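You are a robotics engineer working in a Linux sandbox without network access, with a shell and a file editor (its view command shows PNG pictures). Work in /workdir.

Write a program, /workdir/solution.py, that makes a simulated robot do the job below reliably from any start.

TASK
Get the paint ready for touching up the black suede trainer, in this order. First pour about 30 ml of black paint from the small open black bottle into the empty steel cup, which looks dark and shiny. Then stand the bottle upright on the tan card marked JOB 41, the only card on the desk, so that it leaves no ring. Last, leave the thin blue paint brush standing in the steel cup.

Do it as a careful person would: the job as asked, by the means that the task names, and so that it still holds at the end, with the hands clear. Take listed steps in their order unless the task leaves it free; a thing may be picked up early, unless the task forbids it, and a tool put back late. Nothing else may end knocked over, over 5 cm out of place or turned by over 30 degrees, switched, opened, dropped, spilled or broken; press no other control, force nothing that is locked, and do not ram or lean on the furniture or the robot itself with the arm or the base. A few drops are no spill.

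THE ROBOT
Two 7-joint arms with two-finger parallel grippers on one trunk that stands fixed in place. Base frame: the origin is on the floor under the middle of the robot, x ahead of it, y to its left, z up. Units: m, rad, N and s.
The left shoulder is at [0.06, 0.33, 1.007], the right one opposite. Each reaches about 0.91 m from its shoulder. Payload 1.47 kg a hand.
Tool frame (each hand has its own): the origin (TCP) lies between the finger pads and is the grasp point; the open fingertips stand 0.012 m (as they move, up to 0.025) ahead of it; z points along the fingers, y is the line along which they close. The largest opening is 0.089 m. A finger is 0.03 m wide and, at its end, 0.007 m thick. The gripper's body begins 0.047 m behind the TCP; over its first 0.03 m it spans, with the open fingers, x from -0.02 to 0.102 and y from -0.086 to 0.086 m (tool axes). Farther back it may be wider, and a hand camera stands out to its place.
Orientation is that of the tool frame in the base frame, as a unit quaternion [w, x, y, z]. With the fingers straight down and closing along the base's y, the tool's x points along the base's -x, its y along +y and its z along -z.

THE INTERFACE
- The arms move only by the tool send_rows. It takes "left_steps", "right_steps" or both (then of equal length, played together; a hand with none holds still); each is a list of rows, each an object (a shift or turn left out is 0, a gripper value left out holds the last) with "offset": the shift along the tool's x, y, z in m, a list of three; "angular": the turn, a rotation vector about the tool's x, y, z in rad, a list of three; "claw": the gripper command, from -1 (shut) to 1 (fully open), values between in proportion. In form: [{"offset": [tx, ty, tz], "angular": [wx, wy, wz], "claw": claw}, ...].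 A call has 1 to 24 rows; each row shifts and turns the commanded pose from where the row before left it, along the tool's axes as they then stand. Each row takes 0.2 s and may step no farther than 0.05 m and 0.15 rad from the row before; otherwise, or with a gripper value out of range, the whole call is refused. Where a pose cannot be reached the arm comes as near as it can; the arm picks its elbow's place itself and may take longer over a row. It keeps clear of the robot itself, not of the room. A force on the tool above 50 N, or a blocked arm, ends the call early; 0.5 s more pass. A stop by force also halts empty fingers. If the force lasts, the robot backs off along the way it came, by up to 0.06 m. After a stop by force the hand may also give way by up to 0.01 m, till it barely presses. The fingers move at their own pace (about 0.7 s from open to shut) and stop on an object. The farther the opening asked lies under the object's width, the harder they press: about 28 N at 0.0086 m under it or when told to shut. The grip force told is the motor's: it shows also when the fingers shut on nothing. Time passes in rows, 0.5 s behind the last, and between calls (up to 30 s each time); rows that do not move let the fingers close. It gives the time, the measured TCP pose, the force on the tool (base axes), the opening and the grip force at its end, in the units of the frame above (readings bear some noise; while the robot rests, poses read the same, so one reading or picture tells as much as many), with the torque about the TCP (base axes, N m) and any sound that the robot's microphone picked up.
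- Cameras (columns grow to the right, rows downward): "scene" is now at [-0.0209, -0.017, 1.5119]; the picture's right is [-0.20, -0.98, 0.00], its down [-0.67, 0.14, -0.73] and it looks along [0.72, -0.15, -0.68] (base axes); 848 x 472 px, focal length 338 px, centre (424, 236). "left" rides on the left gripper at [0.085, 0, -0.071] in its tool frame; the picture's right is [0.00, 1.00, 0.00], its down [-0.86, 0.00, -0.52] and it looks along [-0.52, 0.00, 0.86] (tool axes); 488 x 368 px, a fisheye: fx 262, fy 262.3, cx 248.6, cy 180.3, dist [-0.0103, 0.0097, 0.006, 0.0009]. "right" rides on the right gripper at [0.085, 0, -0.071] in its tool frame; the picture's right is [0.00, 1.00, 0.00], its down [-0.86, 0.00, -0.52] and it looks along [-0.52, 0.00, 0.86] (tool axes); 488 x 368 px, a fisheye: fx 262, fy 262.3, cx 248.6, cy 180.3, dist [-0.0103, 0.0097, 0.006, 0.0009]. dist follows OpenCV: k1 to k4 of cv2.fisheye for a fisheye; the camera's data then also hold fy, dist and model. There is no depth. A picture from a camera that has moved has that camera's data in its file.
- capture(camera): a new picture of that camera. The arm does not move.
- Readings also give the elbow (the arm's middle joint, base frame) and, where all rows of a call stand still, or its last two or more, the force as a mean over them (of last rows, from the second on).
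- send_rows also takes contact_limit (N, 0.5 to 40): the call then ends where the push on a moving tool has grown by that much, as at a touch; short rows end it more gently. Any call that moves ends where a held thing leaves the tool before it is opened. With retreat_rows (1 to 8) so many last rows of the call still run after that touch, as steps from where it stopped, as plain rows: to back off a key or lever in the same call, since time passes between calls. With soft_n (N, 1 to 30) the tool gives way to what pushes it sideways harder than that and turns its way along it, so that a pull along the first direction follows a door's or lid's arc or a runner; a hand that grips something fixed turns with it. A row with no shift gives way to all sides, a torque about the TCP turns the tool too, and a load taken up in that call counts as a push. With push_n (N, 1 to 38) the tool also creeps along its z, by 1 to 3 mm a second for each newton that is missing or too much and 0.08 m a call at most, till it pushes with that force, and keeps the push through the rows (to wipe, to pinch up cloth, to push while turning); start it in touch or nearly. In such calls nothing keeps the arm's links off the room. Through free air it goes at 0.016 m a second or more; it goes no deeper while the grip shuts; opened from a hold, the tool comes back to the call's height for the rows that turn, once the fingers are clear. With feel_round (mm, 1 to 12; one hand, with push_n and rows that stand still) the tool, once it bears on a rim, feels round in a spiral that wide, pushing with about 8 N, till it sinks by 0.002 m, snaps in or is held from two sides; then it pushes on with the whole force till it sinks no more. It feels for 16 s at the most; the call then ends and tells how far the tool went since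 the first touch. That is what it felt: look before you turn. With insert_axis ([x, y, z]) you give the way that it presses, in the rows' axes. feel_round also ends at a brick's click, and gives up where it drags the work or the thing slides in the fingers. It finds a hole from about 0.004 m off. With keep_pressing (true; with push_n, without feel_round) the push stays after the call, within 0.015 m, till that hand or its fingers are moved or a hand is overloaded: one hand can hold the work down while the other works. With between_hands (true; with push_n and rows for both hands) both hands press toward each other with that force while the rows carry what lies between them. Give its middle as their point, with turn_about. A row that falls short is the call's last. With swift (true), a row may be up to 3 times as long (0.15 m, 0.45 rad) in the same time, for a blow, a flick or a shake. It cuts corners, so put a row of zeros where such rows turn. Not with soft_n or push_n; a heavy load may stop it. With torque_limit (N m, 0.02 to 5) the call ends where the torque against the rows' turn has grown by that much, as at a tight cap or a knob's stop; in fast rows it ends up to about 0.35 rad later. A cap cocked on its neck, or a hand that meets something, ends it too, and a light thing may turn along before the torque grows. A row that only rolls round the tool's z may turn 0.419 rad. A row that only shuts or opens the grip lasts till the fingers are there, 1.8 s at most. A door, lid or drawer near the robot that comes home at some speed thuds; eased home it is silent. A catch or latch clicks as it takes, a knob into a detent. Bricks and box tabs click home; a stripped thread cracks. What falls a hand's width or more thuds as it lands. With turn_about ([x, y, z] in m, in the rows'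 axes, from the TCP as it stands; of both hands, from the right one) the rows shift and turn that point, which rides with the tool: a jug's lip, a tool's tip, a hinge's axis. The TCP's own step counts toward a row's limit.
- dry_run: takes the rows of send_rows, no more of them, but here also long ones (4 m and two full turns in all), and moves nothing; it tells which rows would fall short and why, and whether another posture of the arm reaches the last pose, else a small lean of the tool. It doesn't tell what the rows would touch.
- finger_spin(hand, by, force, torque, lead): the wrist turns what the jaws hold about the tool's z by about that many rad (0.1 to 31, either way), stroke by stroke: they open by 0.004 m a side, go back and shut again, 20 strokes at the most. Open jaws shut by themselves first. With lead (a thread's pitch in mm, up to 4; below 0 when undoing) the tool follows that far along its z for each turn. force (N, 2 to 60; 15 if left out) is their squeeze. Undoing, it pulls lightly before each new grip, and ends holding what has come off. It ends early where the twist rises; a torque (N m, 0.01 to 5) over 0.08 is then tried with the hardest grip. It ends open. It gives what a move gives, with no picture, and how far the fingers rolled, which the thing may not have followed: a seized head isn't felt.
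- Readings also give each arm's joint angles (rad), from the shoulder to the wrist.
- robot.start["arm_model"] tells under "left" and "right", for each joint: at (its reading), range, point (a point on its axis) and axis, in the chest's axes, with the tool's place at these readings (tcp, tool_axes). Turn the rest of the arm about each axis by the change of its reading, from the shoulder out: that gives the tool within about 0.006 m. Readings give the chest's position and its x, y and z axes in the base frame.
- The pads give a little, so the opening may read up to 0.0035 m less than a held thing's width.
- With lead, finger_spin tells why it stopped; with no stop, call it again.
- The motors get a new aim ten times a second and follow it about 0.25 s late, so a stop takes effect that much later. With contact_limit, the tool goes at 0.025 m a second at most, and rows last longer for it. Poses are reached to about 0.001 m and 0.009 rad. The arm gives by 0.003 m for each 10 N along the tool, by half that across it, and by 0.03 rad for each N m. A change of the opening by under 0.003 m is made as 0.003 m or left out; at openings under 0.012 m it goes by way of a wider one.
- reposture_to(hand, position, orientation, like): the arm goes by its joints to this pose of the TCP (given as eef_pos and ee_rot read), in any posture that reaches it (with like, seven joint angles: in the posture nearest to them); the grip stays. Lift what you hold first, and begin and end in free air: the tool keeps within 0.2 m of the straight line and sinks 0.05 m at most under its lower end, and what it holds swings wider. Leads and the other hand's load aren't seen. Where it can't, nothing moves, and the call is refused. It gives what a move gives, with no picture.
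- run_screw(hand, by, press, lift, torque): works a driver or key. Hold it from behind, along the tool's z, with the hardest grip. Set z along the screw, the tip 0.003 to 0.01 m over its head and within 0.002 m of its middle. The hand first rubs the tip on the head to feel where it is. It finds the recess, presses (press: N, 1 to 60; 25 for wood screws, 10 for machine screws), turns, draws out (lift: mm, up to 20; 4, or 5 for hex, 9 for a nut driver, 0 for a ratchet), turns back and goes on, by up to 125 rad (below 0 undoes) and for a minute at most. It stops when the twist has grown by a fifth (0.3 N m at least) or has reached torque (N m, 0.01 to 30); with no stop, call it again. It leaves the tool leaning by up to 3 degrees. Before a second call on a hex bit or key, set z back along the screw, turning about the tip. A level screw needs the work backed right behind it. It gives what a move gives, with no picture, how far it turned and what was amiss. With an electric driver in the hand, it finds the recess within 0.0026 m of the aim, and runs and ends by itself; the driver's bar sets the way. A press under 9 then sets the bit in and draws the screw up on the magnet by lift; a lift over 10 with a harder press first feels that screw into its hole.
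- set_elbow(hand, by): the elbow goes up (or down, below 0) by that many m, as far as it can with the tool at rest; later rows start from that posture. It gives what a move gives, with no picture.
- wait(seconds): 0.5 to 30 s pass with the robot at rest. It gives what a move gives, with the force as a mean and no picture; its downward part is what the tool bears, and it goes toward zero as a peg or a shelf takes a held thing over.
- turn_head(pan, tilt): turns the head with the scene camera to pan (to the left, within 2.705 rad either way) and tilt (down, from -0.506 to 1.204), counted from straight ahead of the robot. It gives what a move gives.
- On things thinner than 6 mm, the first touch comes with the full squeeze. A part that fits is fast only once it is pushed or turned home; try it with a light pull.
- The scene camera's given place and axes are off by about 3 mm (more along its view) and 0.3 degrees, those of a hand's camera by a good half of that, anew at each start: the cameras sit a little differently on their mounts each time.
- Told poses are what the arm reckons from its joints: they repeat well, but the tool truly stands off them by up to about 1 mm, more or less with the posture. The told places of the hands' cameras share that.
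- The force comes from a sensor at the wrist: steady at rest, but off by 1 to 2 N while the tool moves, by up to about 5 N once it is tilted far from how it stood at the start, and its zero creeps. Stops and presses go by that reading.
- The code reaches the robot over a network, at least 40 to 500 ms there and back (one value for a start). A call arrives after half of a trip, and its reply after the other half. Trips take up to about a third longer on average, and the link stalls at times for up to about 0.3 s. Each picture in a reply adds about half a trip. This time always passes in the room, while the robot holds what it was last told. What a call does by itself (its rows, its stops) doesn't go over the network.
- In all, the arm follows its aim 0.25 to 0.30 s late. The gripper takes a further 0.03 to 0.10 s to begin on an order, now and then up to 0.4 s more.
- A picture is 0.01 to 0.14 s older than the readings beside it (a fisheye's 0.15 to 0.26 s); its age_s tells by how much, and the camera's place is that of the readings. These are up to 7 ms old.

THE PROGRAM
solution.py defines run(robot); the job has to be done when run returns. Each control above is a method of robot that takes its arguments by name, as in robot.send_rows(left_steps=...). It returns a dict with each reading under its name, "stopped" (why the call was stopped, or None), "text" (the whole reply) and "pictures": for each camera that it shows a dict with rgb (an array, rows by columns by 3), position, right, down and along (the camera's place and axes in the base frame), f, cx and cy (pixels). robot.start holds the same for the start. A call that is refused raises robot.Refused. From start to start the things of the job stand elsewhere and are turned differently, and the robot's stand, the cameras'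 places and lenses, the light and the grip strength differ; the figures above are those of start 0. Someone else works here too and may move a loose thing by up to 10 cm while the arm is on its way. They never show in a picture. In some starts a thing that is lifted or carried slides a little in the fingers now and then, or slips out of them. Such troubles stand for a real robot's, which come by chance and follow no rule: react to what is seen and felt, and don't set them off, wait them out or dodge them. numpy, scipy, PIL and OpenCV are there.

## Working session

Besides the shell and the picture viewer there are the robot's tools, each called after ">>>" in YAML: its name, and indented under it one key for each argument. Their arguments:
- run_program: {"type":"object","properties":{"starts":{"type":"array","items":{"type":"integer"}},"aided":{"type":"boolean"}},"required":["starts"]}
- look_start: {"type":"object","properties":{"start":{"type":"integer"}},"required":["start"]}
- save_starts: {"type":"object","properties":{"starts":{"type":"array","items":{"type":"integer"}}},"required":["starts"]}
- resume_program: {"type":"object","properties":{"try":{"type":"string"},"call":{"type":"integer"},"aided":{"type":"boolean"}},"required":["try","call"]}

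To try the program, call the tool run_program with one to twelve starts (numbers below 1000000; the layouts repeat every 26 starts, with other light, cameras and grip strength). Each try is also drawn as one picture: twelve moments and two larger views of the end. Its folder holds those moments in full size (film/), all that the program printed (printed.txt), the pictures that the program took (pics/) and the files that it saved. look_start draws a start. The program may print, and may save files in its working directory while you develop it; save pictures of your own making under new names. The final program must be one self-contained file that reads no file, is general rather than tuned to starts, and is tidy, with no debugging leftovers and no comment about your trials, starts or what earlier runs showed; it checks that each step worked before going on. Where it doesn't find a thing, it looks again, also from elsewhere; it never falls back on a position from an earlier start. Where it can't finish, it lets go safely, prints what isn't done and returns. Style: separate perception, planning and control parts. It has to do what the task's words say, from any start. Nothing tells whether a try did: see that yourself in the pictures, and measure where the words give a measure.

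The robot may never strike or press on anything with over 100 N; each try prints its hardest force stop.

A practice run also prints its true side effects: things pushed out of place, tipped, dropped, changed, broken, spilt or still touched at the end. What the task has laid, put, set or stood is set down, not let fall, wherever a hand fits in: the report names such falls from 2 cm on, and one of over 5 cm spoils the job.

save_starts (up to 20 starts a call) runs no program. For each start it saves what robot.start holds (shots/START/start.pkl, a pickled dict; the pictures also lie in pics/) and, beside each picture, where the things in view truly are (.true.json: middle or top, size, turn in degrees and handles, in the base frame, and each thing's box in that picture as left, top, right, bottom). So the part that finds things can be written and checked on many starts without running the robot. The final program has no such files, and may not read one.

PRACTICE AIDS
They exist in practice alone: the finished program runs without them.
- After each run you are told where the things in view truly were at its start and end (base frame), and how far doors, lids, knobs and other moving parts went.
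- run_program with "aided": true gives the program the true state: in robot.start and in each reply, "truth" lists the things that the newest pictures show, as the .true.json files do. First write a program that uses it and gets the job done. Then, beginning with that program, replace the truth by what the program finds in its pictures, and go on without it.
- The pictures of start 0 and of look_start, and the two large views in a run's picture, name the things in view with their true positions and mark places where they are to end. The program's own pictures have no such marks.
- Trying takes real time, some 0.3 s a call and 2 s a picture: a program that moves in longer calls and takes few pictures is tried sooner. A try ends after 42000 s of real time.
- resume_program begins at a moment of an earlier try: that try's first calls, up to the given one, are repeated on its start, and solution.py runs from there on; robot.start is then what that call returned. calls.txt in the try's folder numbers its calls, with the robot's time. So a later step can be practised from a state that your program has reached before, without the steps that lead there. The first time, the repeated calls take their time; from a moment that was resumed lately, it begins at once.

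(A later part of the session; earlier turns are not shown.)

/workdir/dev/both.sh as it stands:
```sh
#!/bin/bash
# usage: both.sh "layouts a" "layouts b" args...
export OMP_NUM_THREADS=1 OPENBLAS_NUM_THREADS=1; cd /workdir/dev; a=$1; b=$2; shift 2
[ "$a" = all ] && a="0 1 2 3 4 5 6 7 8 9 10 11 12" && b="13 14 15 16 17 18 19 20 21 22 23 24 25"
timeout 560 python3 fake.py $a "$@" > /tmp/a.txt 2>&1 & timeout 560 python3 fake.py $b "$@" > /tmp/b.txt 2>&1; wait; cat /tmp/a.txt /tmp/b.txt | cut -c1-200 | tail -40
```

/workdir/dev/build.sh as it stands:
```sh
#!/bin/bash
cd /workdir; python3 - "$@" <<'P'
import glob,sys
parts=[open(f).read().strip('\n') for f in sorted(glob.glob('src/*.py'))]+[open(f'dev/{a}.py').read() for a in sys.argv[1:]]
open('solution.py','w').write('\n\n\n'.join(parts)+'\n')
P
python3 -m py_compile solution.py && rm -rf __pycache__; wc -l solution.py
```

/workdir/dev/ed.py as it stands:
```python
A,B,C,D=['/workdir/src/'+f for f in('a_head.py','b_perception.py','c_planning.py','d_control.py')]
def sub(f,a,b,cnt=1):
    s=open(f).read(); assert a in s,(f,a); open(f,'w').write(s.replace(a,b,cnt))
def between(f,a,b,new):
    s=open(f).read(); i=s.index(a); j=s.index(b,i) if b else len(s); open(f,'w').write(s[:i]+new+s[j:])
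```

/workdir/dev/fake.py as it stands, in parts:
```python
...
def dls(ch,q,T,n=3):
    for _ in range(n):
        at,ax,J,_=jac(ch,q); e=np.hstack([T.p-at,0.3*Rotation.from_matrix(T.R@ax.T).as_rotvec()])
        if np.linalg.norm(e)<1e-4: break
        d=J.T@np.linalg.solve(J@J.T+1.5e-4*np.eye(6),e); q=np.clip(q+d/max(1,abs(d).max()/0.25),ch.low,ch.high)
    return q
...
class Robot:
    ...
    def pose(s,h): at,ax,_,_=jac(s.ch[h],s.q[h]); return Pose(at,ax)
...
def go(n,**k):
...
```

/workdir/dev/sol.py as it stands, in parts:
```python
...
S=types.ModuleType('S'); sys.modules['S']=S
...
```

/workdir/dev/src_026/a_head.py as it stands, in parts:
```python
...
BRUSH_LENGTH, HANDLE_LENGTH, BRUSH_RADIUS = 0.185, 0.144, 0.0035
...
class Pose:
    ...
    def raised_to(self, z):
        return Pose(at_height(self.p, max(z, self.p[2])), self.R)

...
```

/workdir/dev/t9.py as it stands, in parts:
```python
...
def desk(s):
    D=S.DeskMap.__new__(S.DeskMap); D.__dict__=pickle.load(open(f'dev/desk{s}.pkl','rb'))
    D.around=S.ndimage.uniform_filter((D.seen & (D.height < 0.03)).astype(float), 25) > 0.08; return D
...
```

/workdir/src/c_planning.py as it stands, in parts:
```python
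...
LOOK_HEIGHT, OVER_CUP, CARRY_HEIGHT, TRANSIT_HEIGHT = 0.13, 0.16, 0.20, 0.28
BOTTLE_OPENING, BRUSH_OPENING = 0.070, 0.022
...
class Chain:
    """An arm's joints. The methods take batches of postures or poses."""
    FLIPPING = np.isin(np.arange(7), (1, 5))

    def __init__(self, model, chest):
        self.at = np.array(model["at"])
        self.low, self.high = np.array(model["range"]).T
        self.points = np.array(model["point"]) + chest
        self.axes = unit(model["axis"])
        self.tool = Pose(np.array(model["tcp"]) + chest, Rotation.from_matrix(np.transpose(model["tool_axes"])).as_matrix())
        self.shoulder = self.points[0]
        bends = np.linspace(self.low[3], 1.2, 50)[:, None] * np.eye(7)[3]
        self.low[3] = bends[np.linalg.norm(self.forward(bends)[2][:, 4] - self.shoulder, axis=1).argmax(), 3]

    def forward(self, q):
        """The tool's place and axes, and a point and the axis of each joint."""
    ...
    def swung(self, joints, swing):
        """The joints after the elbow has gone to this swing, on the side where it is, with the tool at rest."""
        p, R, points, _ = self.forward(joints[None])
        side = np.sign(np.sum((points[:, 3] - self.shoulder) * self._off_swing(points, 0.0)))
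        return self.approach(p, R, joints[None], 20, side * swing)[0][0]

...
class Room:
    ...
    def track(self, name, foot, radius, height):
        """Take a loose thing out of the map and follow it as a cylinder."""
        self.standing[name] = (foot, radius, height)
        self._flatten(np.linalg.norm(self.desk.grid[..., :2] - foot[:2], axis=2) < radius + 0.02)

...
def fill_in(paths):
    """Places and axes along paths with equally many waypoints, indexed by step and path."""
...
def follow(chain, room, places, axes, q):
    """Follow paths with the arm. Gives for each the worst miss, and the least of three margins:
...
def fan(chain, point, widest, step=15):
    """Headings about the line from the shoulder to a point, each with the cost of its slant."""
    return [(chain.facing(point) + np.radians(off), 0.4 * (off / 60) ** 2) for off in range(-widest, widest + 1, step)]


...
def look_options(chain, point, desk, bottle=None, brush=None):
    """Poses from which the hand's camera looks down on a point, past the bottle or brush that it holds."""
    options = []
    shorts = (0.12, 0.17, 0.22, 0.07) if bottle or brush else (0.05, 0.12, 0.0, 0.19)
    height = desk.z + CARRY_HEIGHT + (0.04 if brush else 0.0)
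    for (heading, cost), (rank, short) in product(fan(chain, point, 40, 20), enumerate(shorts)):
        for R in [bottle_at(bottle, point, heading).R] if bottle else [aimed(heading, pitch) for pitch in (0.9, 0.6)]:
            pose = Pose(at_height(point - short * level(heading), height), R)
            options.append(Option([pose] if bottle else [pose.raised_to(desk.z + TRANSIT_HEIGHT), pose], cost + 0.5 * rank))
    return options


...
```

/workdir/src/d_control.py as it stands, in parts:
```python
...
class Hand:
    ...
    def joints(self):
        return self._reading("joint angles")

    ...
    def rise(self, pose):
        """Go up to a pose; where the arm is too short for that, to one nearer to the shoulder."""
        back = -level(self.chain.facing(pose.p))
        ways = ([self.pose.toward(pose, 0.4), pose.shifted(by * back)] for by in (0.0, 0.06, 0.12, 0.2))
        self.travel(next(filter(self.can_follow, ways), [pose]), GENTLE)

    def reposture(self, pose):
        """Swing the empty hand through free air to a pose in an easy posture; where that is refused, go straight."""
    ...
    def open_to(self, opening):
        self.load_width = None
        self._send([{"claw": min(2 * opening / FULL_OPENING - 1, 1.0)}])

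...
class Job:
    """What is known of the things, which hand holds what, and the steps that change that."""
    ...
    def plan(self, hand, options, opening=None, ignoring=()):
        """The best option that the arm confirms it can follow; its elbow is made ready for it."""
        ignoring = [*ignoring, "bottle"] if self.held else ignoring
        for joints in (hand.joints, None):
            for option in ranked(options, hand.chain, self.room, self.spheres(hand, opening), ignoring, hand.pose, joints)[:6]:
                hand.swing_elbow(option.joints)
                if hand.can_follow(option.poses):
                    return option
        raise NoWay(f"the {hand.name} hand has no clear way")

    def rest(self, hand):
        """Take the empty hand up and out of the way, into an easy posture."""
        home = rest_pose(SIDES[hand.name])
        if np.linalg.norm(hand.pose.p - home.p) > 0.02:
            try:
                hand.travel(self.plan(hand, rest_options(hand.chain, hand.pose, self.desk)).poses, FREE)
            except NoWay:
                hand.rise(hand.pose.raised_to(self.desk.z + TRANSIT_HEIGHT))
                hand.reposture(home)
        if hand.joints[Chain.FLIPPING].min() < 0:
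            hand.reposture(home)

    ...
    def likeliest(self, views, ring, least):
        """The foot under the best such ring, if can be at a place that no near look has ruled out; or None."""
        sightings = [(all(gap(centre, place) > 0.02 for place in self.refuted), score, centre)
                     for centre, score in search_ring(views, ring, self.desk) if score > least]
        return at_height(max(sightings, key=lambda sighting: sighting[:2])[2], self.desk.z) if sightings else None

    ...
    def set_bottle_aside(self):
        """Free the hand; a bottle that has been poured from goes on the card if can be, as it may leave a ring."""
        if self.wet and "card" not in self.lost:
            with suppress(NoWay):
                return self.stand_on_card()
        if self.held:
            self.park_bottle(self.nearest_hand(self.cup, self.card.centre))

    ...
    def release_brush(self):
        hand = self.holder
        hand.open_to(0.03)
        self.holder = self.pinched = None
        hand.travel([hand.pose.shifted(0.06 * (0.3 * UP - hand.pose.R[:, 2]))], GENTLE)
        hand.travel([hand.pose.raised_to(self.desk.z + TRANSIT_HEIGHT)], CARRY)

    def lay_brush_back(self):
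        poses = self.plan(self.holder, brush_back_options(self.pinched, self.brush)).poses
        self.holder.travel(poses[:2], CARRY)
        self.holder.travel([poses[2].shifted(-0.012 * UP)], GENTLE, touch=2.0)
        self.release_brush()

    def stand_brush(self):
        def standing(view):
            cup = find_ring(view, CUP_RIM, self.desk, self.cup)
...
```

```bash
cd /workdir/dev; cat > e60.py <<'E'
from ed import *
sub(C,'''    FLIPPING = np.isin(np.arange(7), (1, 5))
''','''    FLIPPING = np.isin(np.arange(7), (1, 5))
    FOLDED = 3.03
''')
sub(C,'''        self.low[3] = bends[np.linalg.norm(self.forward(bends)[2][:, 4] - self.shoulder, axis=1).argmax(), 3]
''','''        stretched = bends[np.linalg.norm(self.forward(bends)[2][:, 4] - self.shoulder, axis=1).argmax(), 3]
        self.low[3], self.high[3] = stretched, self.FOLDED
''')
sub(C,'''    """An arm's joints. The methods take batches of postures or poses."""''','''    """An arm's joints; the elbow works between stretched and folded up to the shoulder's base.

    The methods take batches of postures or poses."""''')
sub(C,"fan(chain, point, 40, 20)","fan(chain, point, 100, 20)")
E
python3 e60.py; sed -i 's/q=np.clip(q+d\/max(1,abs(d).max()\/0.25),ch.low,ch.high)/q=np.clip(q+d\/max(1,abs(d).max()\/0.25),ch.low,ch.high-0.06*np.eye(7)[3])/' fake.py
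export OMP_NUM_THREADS=1 OPENBLAS_NUM_THREADS=1
(timeout 250 python3 fake.py 1 23 -v > /tmp/a.txt 2>&1 &  timeout 250 python3 fake.py 23 -v -e "Job.nearest_hand=lambda s,*p:s.hands[0]" > /tmp/b.txt 2>&1; wait); cut -c1-170 /tmp/a.txt /tmp/b.txt
```

```text
  plan left pick_bottle 4.48 [-2.58  0.91  2.15  2.37 -0.68  0.82 -0.08] sw [0.95] [0.8   0.37  0.745] head -42 pitch 47
  plan left park_bottle 4.58 [-0.97  1.42  1.47  1.36 -1.06  0.81 -0.51] sw [1.39] [ 0.352 -0.088  0.745] head -41 pitch 47
  plan left park_bottle 4.98 [-0.59  0.94  1.68  2.47 -1.92  0.95  1.53] sw [0.97] [ 0.352 -0.088  0.745] head -41 pitch 47
  plan left rest 3.96 [-0.46  0.99  1.46  2.47 -2.15  0.94  1.67] sw [0.98] [0.45 0.56 1.06] head 0 pitch 55
  plan right pick_bottle 7.5 [-2.58  0.91  2.15  2.38 -0.68  0.82 -0.08] sw [0.95] [ 0.352 -0.087  0.737] head 115 pitch 42
  plan right sight_cup 3.88 [-1.36  0.95  1.67  2.56 -0.15  0.77 -1.49] sw [0.96] [ 0.388 -0.393  0.901] head 90 pitch 42
  plan right view_into_cup 3.36 [-2.14  0.94  1.63  2.4  -0.16  1.17 -1.78] sw [0.96] [ 0.4   -0.342  0.795] head 100 pitch 42
  plan right plan_pour 2.73 [-1.89  1.39  1.56  2.36 -0.61  1.27 -1.48] sw [1.4] [ 0.384 -0.316  0.824] head -117 pitch 59
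  plan right view_into_cup 3.32 [-1.86  0.94  1.68  2.53 -0.53  1.05 -1.37] sw [0.96] [ 0.4   -0.342  0.795] head 100 pitch 42
  plan right plan_pour 2.71 [-1.89  1.39  1.56  2.36 -0.61  1.27 -1.48] sw [1.39] [ 0.384 -0.315  0.826] head -114 pitch 53
  plan right view_into_cup 3.32 [-1.86  0.94  1.68  2.53 -0.53  1.05 -1.38] sw [0.96] [ 0.4   -0.342  0.795] head 100 pitch 42
  plan right stand_on_card 4.53 [-1.88  0.96  1.49  2.39 -0.22  1.1  -1.82] sw [0.96] [ 0.668 -0.222  0.901] head 80 pitch 42
  plan right stand_on_card 4.55 [-0.99  1.    1.22  1.75 -0.12  0.77 -1.38] sw [0.92] [ 0.689 -0.104  0.739] head 83 pitch 42
  plan right rest 4.31 [-0.76  1.5   1.4   1.57 -0.82  0.79 -0.98] sw [1.4] [ 0.45 -0.56  1.06] head 0 pitch 55
  plan left pick_brush 4.64 [-2.57  0.92  2.15  2.37 -0.69  0.83 -0.08] sw [0.96] [0.659 0.223 0.901] head -53 pitch 52
  plan left pick_brush 2.1 [-1.09  0.92  1.29  2.01 -0.7   0.46 -0.49] sw [0.88] [ 0.387 -0.273  0.821] head -1 pitch 14
  plan left sight_cup 4.69 [-0.34  1.01  1.07  1.24 -0.86  1.35 -0.96] sw [0.86] [ 0.37  -0.154  0.941] head -81 pitch 52
  plan left stand_brush 4.31 [-0.47  0.93  1.52  2.17 -1.23  0.53  0.28] sw [0.96] [ 0.389 -0.273  0.821] head -16 pitch 14
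 1 Done.     ml 32 t 310 cpu 12 el14 l: q2  0.60 q6  0.28 lim 0.23 sw  0.61..2.00 r: q2  0.51 q6  0.53 lim 0.32 sw  0.51..1.75 worst rest -9.0
  plan left pick_bottle 1.54 [-2.58  0.91  2.15  2.38 -0.68  0.82 -0.08] sw [0.95] [0.878 0.38  0.745] head -27 pitch 47
  plan left park_bottle 4.54 [-0.68  1.46  1.44  0.96 -1.21  0.8  -0.28] sw [1.4] [ 0.392 -0.067  0.745] head -36 pitch 47
  plan left park_bottle 4.98 [-0.65  0.86  1.64  2.43 -1.89  0.87  1.55] sw [0.88] [ 0.392 -0.067  0.745] head -36 pitch 47
  plan left rest 4.14 [-0.51  0.92  1.42  2.43 -2.13  0.88  1.7 ] sw [0.91] [0.45 0.56 1.06] head 0 pitch 55
  plan right pick_bottle 6.9 [-2.32  1.25  2.12  2.33 -1.05  1.11  0.16] sw [1.39] [ 0.392 -0.067  0.737] head 98 pitch 42
  plan right sight_cup 3.9 [-1.32  0.95  1.64  2.6  -0.26  0.49 -1.21] sw [0.96] [ 0.333 -0.257  0.901] head 120 pitch 42
  plan right view_into_cup 3.31 [-1.86  0.93  1.72  2.51 -0.16  1.24 -1.85] sw [0.95] [ 0.319 -0.207  0.795] head 130 pitch 42
  plan right plan_pour 2.15 [-1.59  1.4   1.59  2.5  -0.61  1.33 -1.52] sw [1.41] [ 0.292 -0.192  0.825] head -87 pitch 59
  plan right view_into_cup 2.83 [-1.61  0.96  1.82  2.7  -0.51  1.08 -1.43] sw [0.96] [ 0.303 -0.217  0.795] head 115 pitch 42
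  plan right plan_pour 1.76 [-1.86  1.41  1.6   2.69 -0.65  1.18 -1.4 ] sw [1.41] [ 0.301 -0.186  0.826] head -50 pitch 57
  plan right view_into_cup 2.79 [-1.65  0.96  1.84  2.73 -0.53  1.01 -1.48] sw [0.95] [ 0.303 -0.217  0.795] head 115 pitch 42
  plan right stand_on_card 3.75 [-1.9   0.95  1.69  2.73 -0.2   1.   -1.78] sw [0.95] [ 0.672 -0.316  0.901] head 71 pitch 42
  plan right stand_on_card 4.55 [-1.14  0.97  1.2   1.78 -0.07  0.77 -1.42] sw [0.88] [ 0.711 -0.202  0.739] head 74 pitch 42
  plan right rest 4.34 [-0.93  1.5   1.4   1.59 -0.83  0.79 -0.97] sw [1.4] [ 0.45 -0.56  1.06] head 0 pitch 55
  plan left pick_brush 4.64 [-2.57  0.92  2.15  2.37 -0.69  0.82 -0.08] sw [0.96] [0.659 0.223 0.901] head -53 pitch 52
  plan left pick_brush 1.72 [-0.91  0.6   1.07  2.06  0.06  0.35 -1.01] sw [0.52] [ 0.274 -0.152  0.821] head -126 pitch 14
  plan left sight_cup 4.68 [-0.37  1.06  1.16  1.24 -0.95  1.4  -0.93] sw [0.95] [ 0.307 -0.038  0.941] head -106 pitch 52
  plan left stand_brush 3.88 [-1.2   0.54  2.01  2.56  0.19  0.49 -1.22] sw [0.52] [ 0.274 -0.153  0.821] head -126 pitch 14
  plan left rest 3.05 [-0.7   1.39  1.57  2.28 -0.12  0.63 -1.43] sw [1.4] [0.45 0.56 1.06] head 0 pitch 55
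23 Done.     ml 31 t 312 cpu 13 el16 l: q2  0.54 q6  0.35 lim 0.23 sw  0.44..1.89 r: q2  0.43 q6  0.49 lim 0.22 sw  0.41..1.75 worst pick_bottl 1.5
  plan left pick_bottle 5.37 [-2.58  0.91  2.15  2.38 -0.68  0.82 -0.08] sw [0.95] [0.878 0.38  0.737] head -27 pitch 42
  plan left sight_cup 4.25 [-0.68  1.27  1.07  1.09 -0.73  0.49 -0.43] sw [1.] [ 0.345 -0.056  0.901] head -126 pitch 42
  plan left view_into_cup 3.89 [-0.73  0.95  1.48  2.27 -0.16  0.71 -1.42] sw [0.95] [ 0.315 -0.096  0.795] head -126 pitch 42
  plan left plan_pour 3.57 [-0.54  0.96  1.36  2.29 -0.18  0.54 -1.39] sw [0.93] [ 0.299 -0.118  0.825] head 54 pitch 61
  plan left view_into_cup 3.82 [-0.34  0.98  1.4   2.17 -0.77  0.73 -0.75] sw [0.97] [ 0.315 -0.096  0.795] head -126 pitch 42
  plan left plan_pour 3.55 [-0.55  0.99  1.36  2.29 -0.23  0.54 -1.36] sw [0.95] [ 0.299 -0.119  0.826] head 54 pitch 57
  plan left view_into_cup 3.82 [-0.34  0.98  1.4   2.17 -0.77  0.73 -0.75] sw [0.97] [ 0.315 -0.096  0.795] head -126 pitch 42
  plan left stand_on_card 4.66 [-0.55  1.    1.36  2.29 -0.25  0.54 -1.35] sw [0.96] [ 0.689 -0.084  0.901] head -79 pitch 42
  plan left stand_on_card 3.55 [-0.33  1.45  1.45  1.33 -0.99  0.74 -0.6 ] sw [1.4] [ 0.711 -0.202  0.739] head -18 pitch 42
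  plan left rest 4.92 [ 0.4   1.28  0.73  0.9  -1.62  0.66  1.24] sw [0.7] [0.45 0.56 1.06] head 0 pitch 55
  plan left pick_brush 4.64 [-2.57  0.92  2.15  2.37 -0.69  0.82 -0.08] sw [0.96] [0.659 0.223 0.901] head -53 pitch 52
  plan left pick_brush 1.72 [-0.92  0.6   1.08  2.06  0.06  0.35 -1.01] sw [0.52] [ 0.274 -0.152  0.821] head -126 pitch 14
  plan left sight_cup 4.68 [-0.37  1.06  1.16  1.24 -0.95  1.4  -0.93] sw [0.95] [ 0.307 -0.038  0.941] head -106 pitch 52
  plan left stand_brush 3.88 [-1.2   0.54  2.01  2.56  0.19  0.49 -1.22] sw [0.52] [ 0.274 -0.153  0.821] head -126 pitch 14
  plan left rest 3.05 [-0.7   1.39  1.57  2.28 -0.12  0.63 -1.43] sw [1.4] [0.45 0.56 1.06] head 0 pitch 55
23 Done.     ml 31 t 267 cpu  8 el11 l: q2 -0.51 q6  0.04 lim 0.23 sw -0.10..1.43 r: q2  0.98 q6  1.18 lim 0.32 sw  1.00..1.75 worst pick_brush 1.7
```

```bash
cd /workdir/dev; cat > t61.py <<'E'
from fake import *
import fake
_p=S.Job.plan
def plan(self,hand,options,*a,**k):
    try: return _p(self,hand,options,*a,**k)
    except S.NoWay:
        print('NoWay',hand.name,hand.pose.p,hand.joints.round(2),file=sys.stderr)
        P,R=S.fill_in([[hand.pose]+o.poses for o in options])
        for sw in S.SWING_COSTS:
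            q=np.tile(hand.chain.swung(hand.joints,sw),(len(options),1))
            print(np.round(S.follow(hand.chain,self.room,P,R,q),3),file=sys.stderr)
        raise
S.Job.plan=plan
go(1)
E
timeout 200 python3 t61.py
```

```text
 1 Done.     ml 32 t 310 cpu 13 el14 l: q2  0.60 q6  0.28 lim 0.23 sw  0.61..2.00 r: q2  0.51 q6  0.53 lim 0.32 sw  0.51..1.75 worst plan -9.0NoWay left [ 0.3329 -0.2567  0.9808] [ 0.5   0.76  1.17  1.93 -2.09  1.6   2.12]
[[0.    0.005 0.033 0.    0.005 0.033 0.002 0.006 0.018]
 [0.052 0.05  0.05  0.052 0.05  0.05  0.05  0.05  0.05 ]
 [0.898 0.89  0.87  0.898 0.89  0.87  0.889 0.879 0.855]
 [0.329 0.333 0.34  0.329 0.333 0.34  0.331 0.335 0.341]]
[[ 0.     0.024  0.071  0.     0.024  0.071  0.     0.013  0.055]
 [ 0.054  0.05   0.05   0.054  0.05   0.05   0.07   0.05   0.05 ]
 [-1.16  -1.241 -1.431 -1.16  -1.241 -1.431 -1.164 -1.24  -1.42 ]
 [ 0.333  0.338  0.344  0.333  0.338  0.344  0.335  0.34   0.346]]
[[0.013 0.015 0.036 0.013 0.015 0.036 0.015 0.017 0.022]
 [0.05  0.05  0.05  0.05  0.05  0.05  0.05  0.05  0.05 ]
 [1.367 1.361 1.361 1.367 1.361 1.361 1.349 1.345 1.352]
 [0.321 0.322 0.327 0.321 0.322 0.327 0.322 0.326 0.327]]
```

```bash
cd /workdir/dev; cat > e61.py <<'E'
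from ed import *
sub(D,'''                hand.rise(hand.pose.raised_to(self.desk.z + TRANSIT_HEIGHT))
                hand.reposture(home)''','''                hand.rise(hand.pose.raised_to(home.p[2]))
                hand.reposture(home)''')
sub(D,'''        self.release_brush()
        hand.open_to(BOTTLE_OPENING)
''','''        self.release_brush()
        self.room.track("brush", self.cup, 0.05, BRUSH_LENGTH)
        hand.open_to(BOTTLE_OPENING)
''')
sub(D,"hand.pose, joints)[:6]:","hand.pose, joints)[:10]:")
sub(D,"The foot under the best such ring, if can be at a place that no near look has ruled out; or None.","The foot under the best such ring, rather at a place that no near look has ruled out; or None.")
sub(D,"goes on the card if can be, as it may leave a ring","goes on the card if it can, as it may leave a ring")
E
python3 e61.py; ./both.sh all all
```

```text
 0 Done.     ml 31 t 309 cpu 12 el14 l: q2  0.60 q6  0.42 lim 0.23 sw  0.69..1.78 r: q2  0.49 q6  0.29 lim 0.32 sw  0.25..1.75 worst pick_brush 2.0
 1 Done.     ml 32 t 312 cpu 13 el14 l: q2  0.60 q6  0.28 lim 0.23 sw  0.61..2.00 r: q2  0.51 q6  0.53 lim 0.32 sw  0.51..1.75 worst rest -9.0
 2 Done.     ml 33 t 308 cpu 12 el13 l: q2  0.60 q6  0.32 lim 0.22 sw  0.65..2.08 r: q2  0.39 q6  0.41 lim 0.32 sw  0.38..1.75 worst pick_brush 2.1
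 3 Done.     ml 33 t 302 cpu 12 el12 l: q2  0.60 q6  0.39 lim 0.23 sw  0.62..1.83 r: q2  0.60 q6  0.40 lim 0.32 sw  0.36..1.75 worst pick_brush 1.7
 4 Done.     ml 31 t 310 cpu 12 el14 l: q2  0.58 q6  0.40 lim 0.23 sw  0.62..1.43 r: q2  0.43 q6  0.29 lim 0.32 sw  0.37..1.87 worst pick_brush 1.3
 5 Done.     ml 31 t 295 cpu 12 el 9 l: q2  0.60 q6  0.40 lim 0.23 sw  0.59..1.77 r: q2  0.77 q6  0.32 lim 0.32 sw  0.82..1.75 worst pick_brush 2.6
 6 Done.     ml 32 t 306 cpu 13 el12 l: q2  0.59 q6  0.35 lim 0.23 sw  0.63..1.81 r: q2  0.23 q6  0.25 lim 0.26 sw  0.24..1.75 worst pick_brush 2.6
 7 Done.     ml 32 t 307 cpu 13 el14 l: q2  0.60 q6  0.43 lim 0.23 sw  0.69..2.02 r: q2  0.35 q6  0.35 lim 0.32 sw  0.35..1.75 worst pick_brush 2.6
 8 Done.     ml 32 t 306 cpu 13 el12 l: q2  0.60 q6  0.43 lim 0.23 sw  0.69..1.82 r: q2  0.47 q6  0.42 lim 0.32 sw  0.36..1.75 worst pick_brush 2.0
 9 Done.     ml 31 t 304 cpu 13 el13 l: q2  0.60 q6  0.42 lim 0.23 sw  0.69..1.79 r: q2  0.55 q6  0.33 lim 0.32 sw  0.25..1.75 worst pick_brush 1.9
10 Done.     ml 31 t 313 cpu 13 el15 l: q2  0.60 q6  0.46 lim 0.23 sw  0.69..1.73 r: q2  0.53 q6  0.33 lim 0.32 sw  0.40..1.75 worst pick_brush 2.0
11 Done.     ml 33 t 291 cpu 14 el 7 l: q2  0.60 q6  0.41 lim 0.23 sw  0.62..1.71 r: q2  0.50 q6  0.30 lim 0.32 sw  0.50..1.75 worst pick_brush 2.6
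12 Done.     ml 33 t 312 cpu 14 el14 l: q2  0.60 q6  0.39 lim 0.23 sw  0.69..1.62 r: q2  0.47 q6  0.38 lim 0.32 sw  0.35..1.80 worst pick_brush 0.7
13 Done.     ml 31 t 306 cpu 12 el12 l: q2  0.60 q6  0.45 lim 0.09 sw  0.69..2.27 r: q2  0.41 q6  0.41 lim 0.32 sw  0.39..1.75 worst pick_brush 1.2
14 Done.     ml 31 t 308 cpu 12 el14 l: q2  0.60 q6  0.44 lim 0.23 sw  0.69..1.82 r: q2  0.63 q6  0.52 lim 0.25 sw  0.60..1.75 worst pick_brush 2.6
15 Done.     ml 31 t 309 cpu 12 el14 l: q2  0.58 q6  0.41 lim 0.23 sw  0.62..1.43 r: q2  0.38 q6  0.26 lim 0.32 sw  0.37..1.75 worst pick_brush 1.3
16 Done.     ml 32 t 305 cpu 12 el11 l: q2  0.60 q6  0.46 lim 0.23 sw  0.69..1.73 r: q2  0.54 q6  0.29 lim 0.32 sw  0.36..1.75 worst pick_brush 2.0
17 Done.     ml 31 t 306 cpu 12 el14 l: q2  0.60 q6  0.38 lim 0.23 sw  0.62..1.99 r: q2  0.44 q6  0.43 lim 0.31 sw  0.38..1.75 worst pick_brush 2.2
18 Done.     ml 32 t 307 cpu 12 el14 l: q2  0.60 q6  0.43 lim 0.23 sw  0.69..1.76 r: q2  0.46 q6  0.37 lim 0.32 sw  0.35..1.82 worst pick_brush 1.6
19 Done.     ml 32 t 303 cpu 13 el13 l: q2  0.60 q6  0.37 lim 0.23 sw  0.64..1.79 r: q2  0.37 q6  0.41 lim 0.32 sw  0.34..1.75 worst pick_brush 2.6
20 Done.     ml 32 t 303 cpu 13 el12 l: q2  0.60 q6  0.39 lim 0.23 sw  0.66..1.82 r: q2  0.36 q6  0.52 lim 0.20 sw  0.36..1.75 worst stand_on_c 1.8
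21 Done.     ml 31 t 306 cpu 13 el13 l: q2  0.60 q6  0.43 lim 0.23 sw  0.69..1.77 r: q2  0.48 q6  0.40 lim 0.32 sw  0.35..1.82 worst pick_brush 1.6
22 Done.     ml 32 t 312 cpu 14 el15 l: q2  0.60 q6  0.44 lim 0.23 sw  0.69..1.73 r: q2  0.61 q6  0.41 lim 0.32 sw  0.38..1.77 worst pick_brush 1.5
23 Done.     ml 31 t 312 cpu 14 el16 l: q2  0.54 q6  0.35 lim 0.23 sw  0.44..1.89 r: q2  0.43 q6  0.49 lim 0.22 sw  0.41..1.75 worst pick_bottl 1.5
24 Done.     ml 32 t 313 cpu 14 el14 l: q2  0.60 q6  0.39 lim 0.23 sw  0.69..1.76 r: q2  0.39 q6  0.40 lim 0.25 sw  0.34..1.93 worst pick_brush 0.7
25 Done.     ml 33 t 312 cpu 13 el13 l: q2  0.60 q6  0.39 lim 0.23 sw  0.69..1.77 r: q2  0.33 q6  0.33 lim 0.18 sw  0.27..1.75 worst pick_brush 2.0
```

```bash
cd /workdir; dev/build.sh trace; rm -rf dev/src_029; cp -r src dev/src_029
```

```text
1786 solution.py
```

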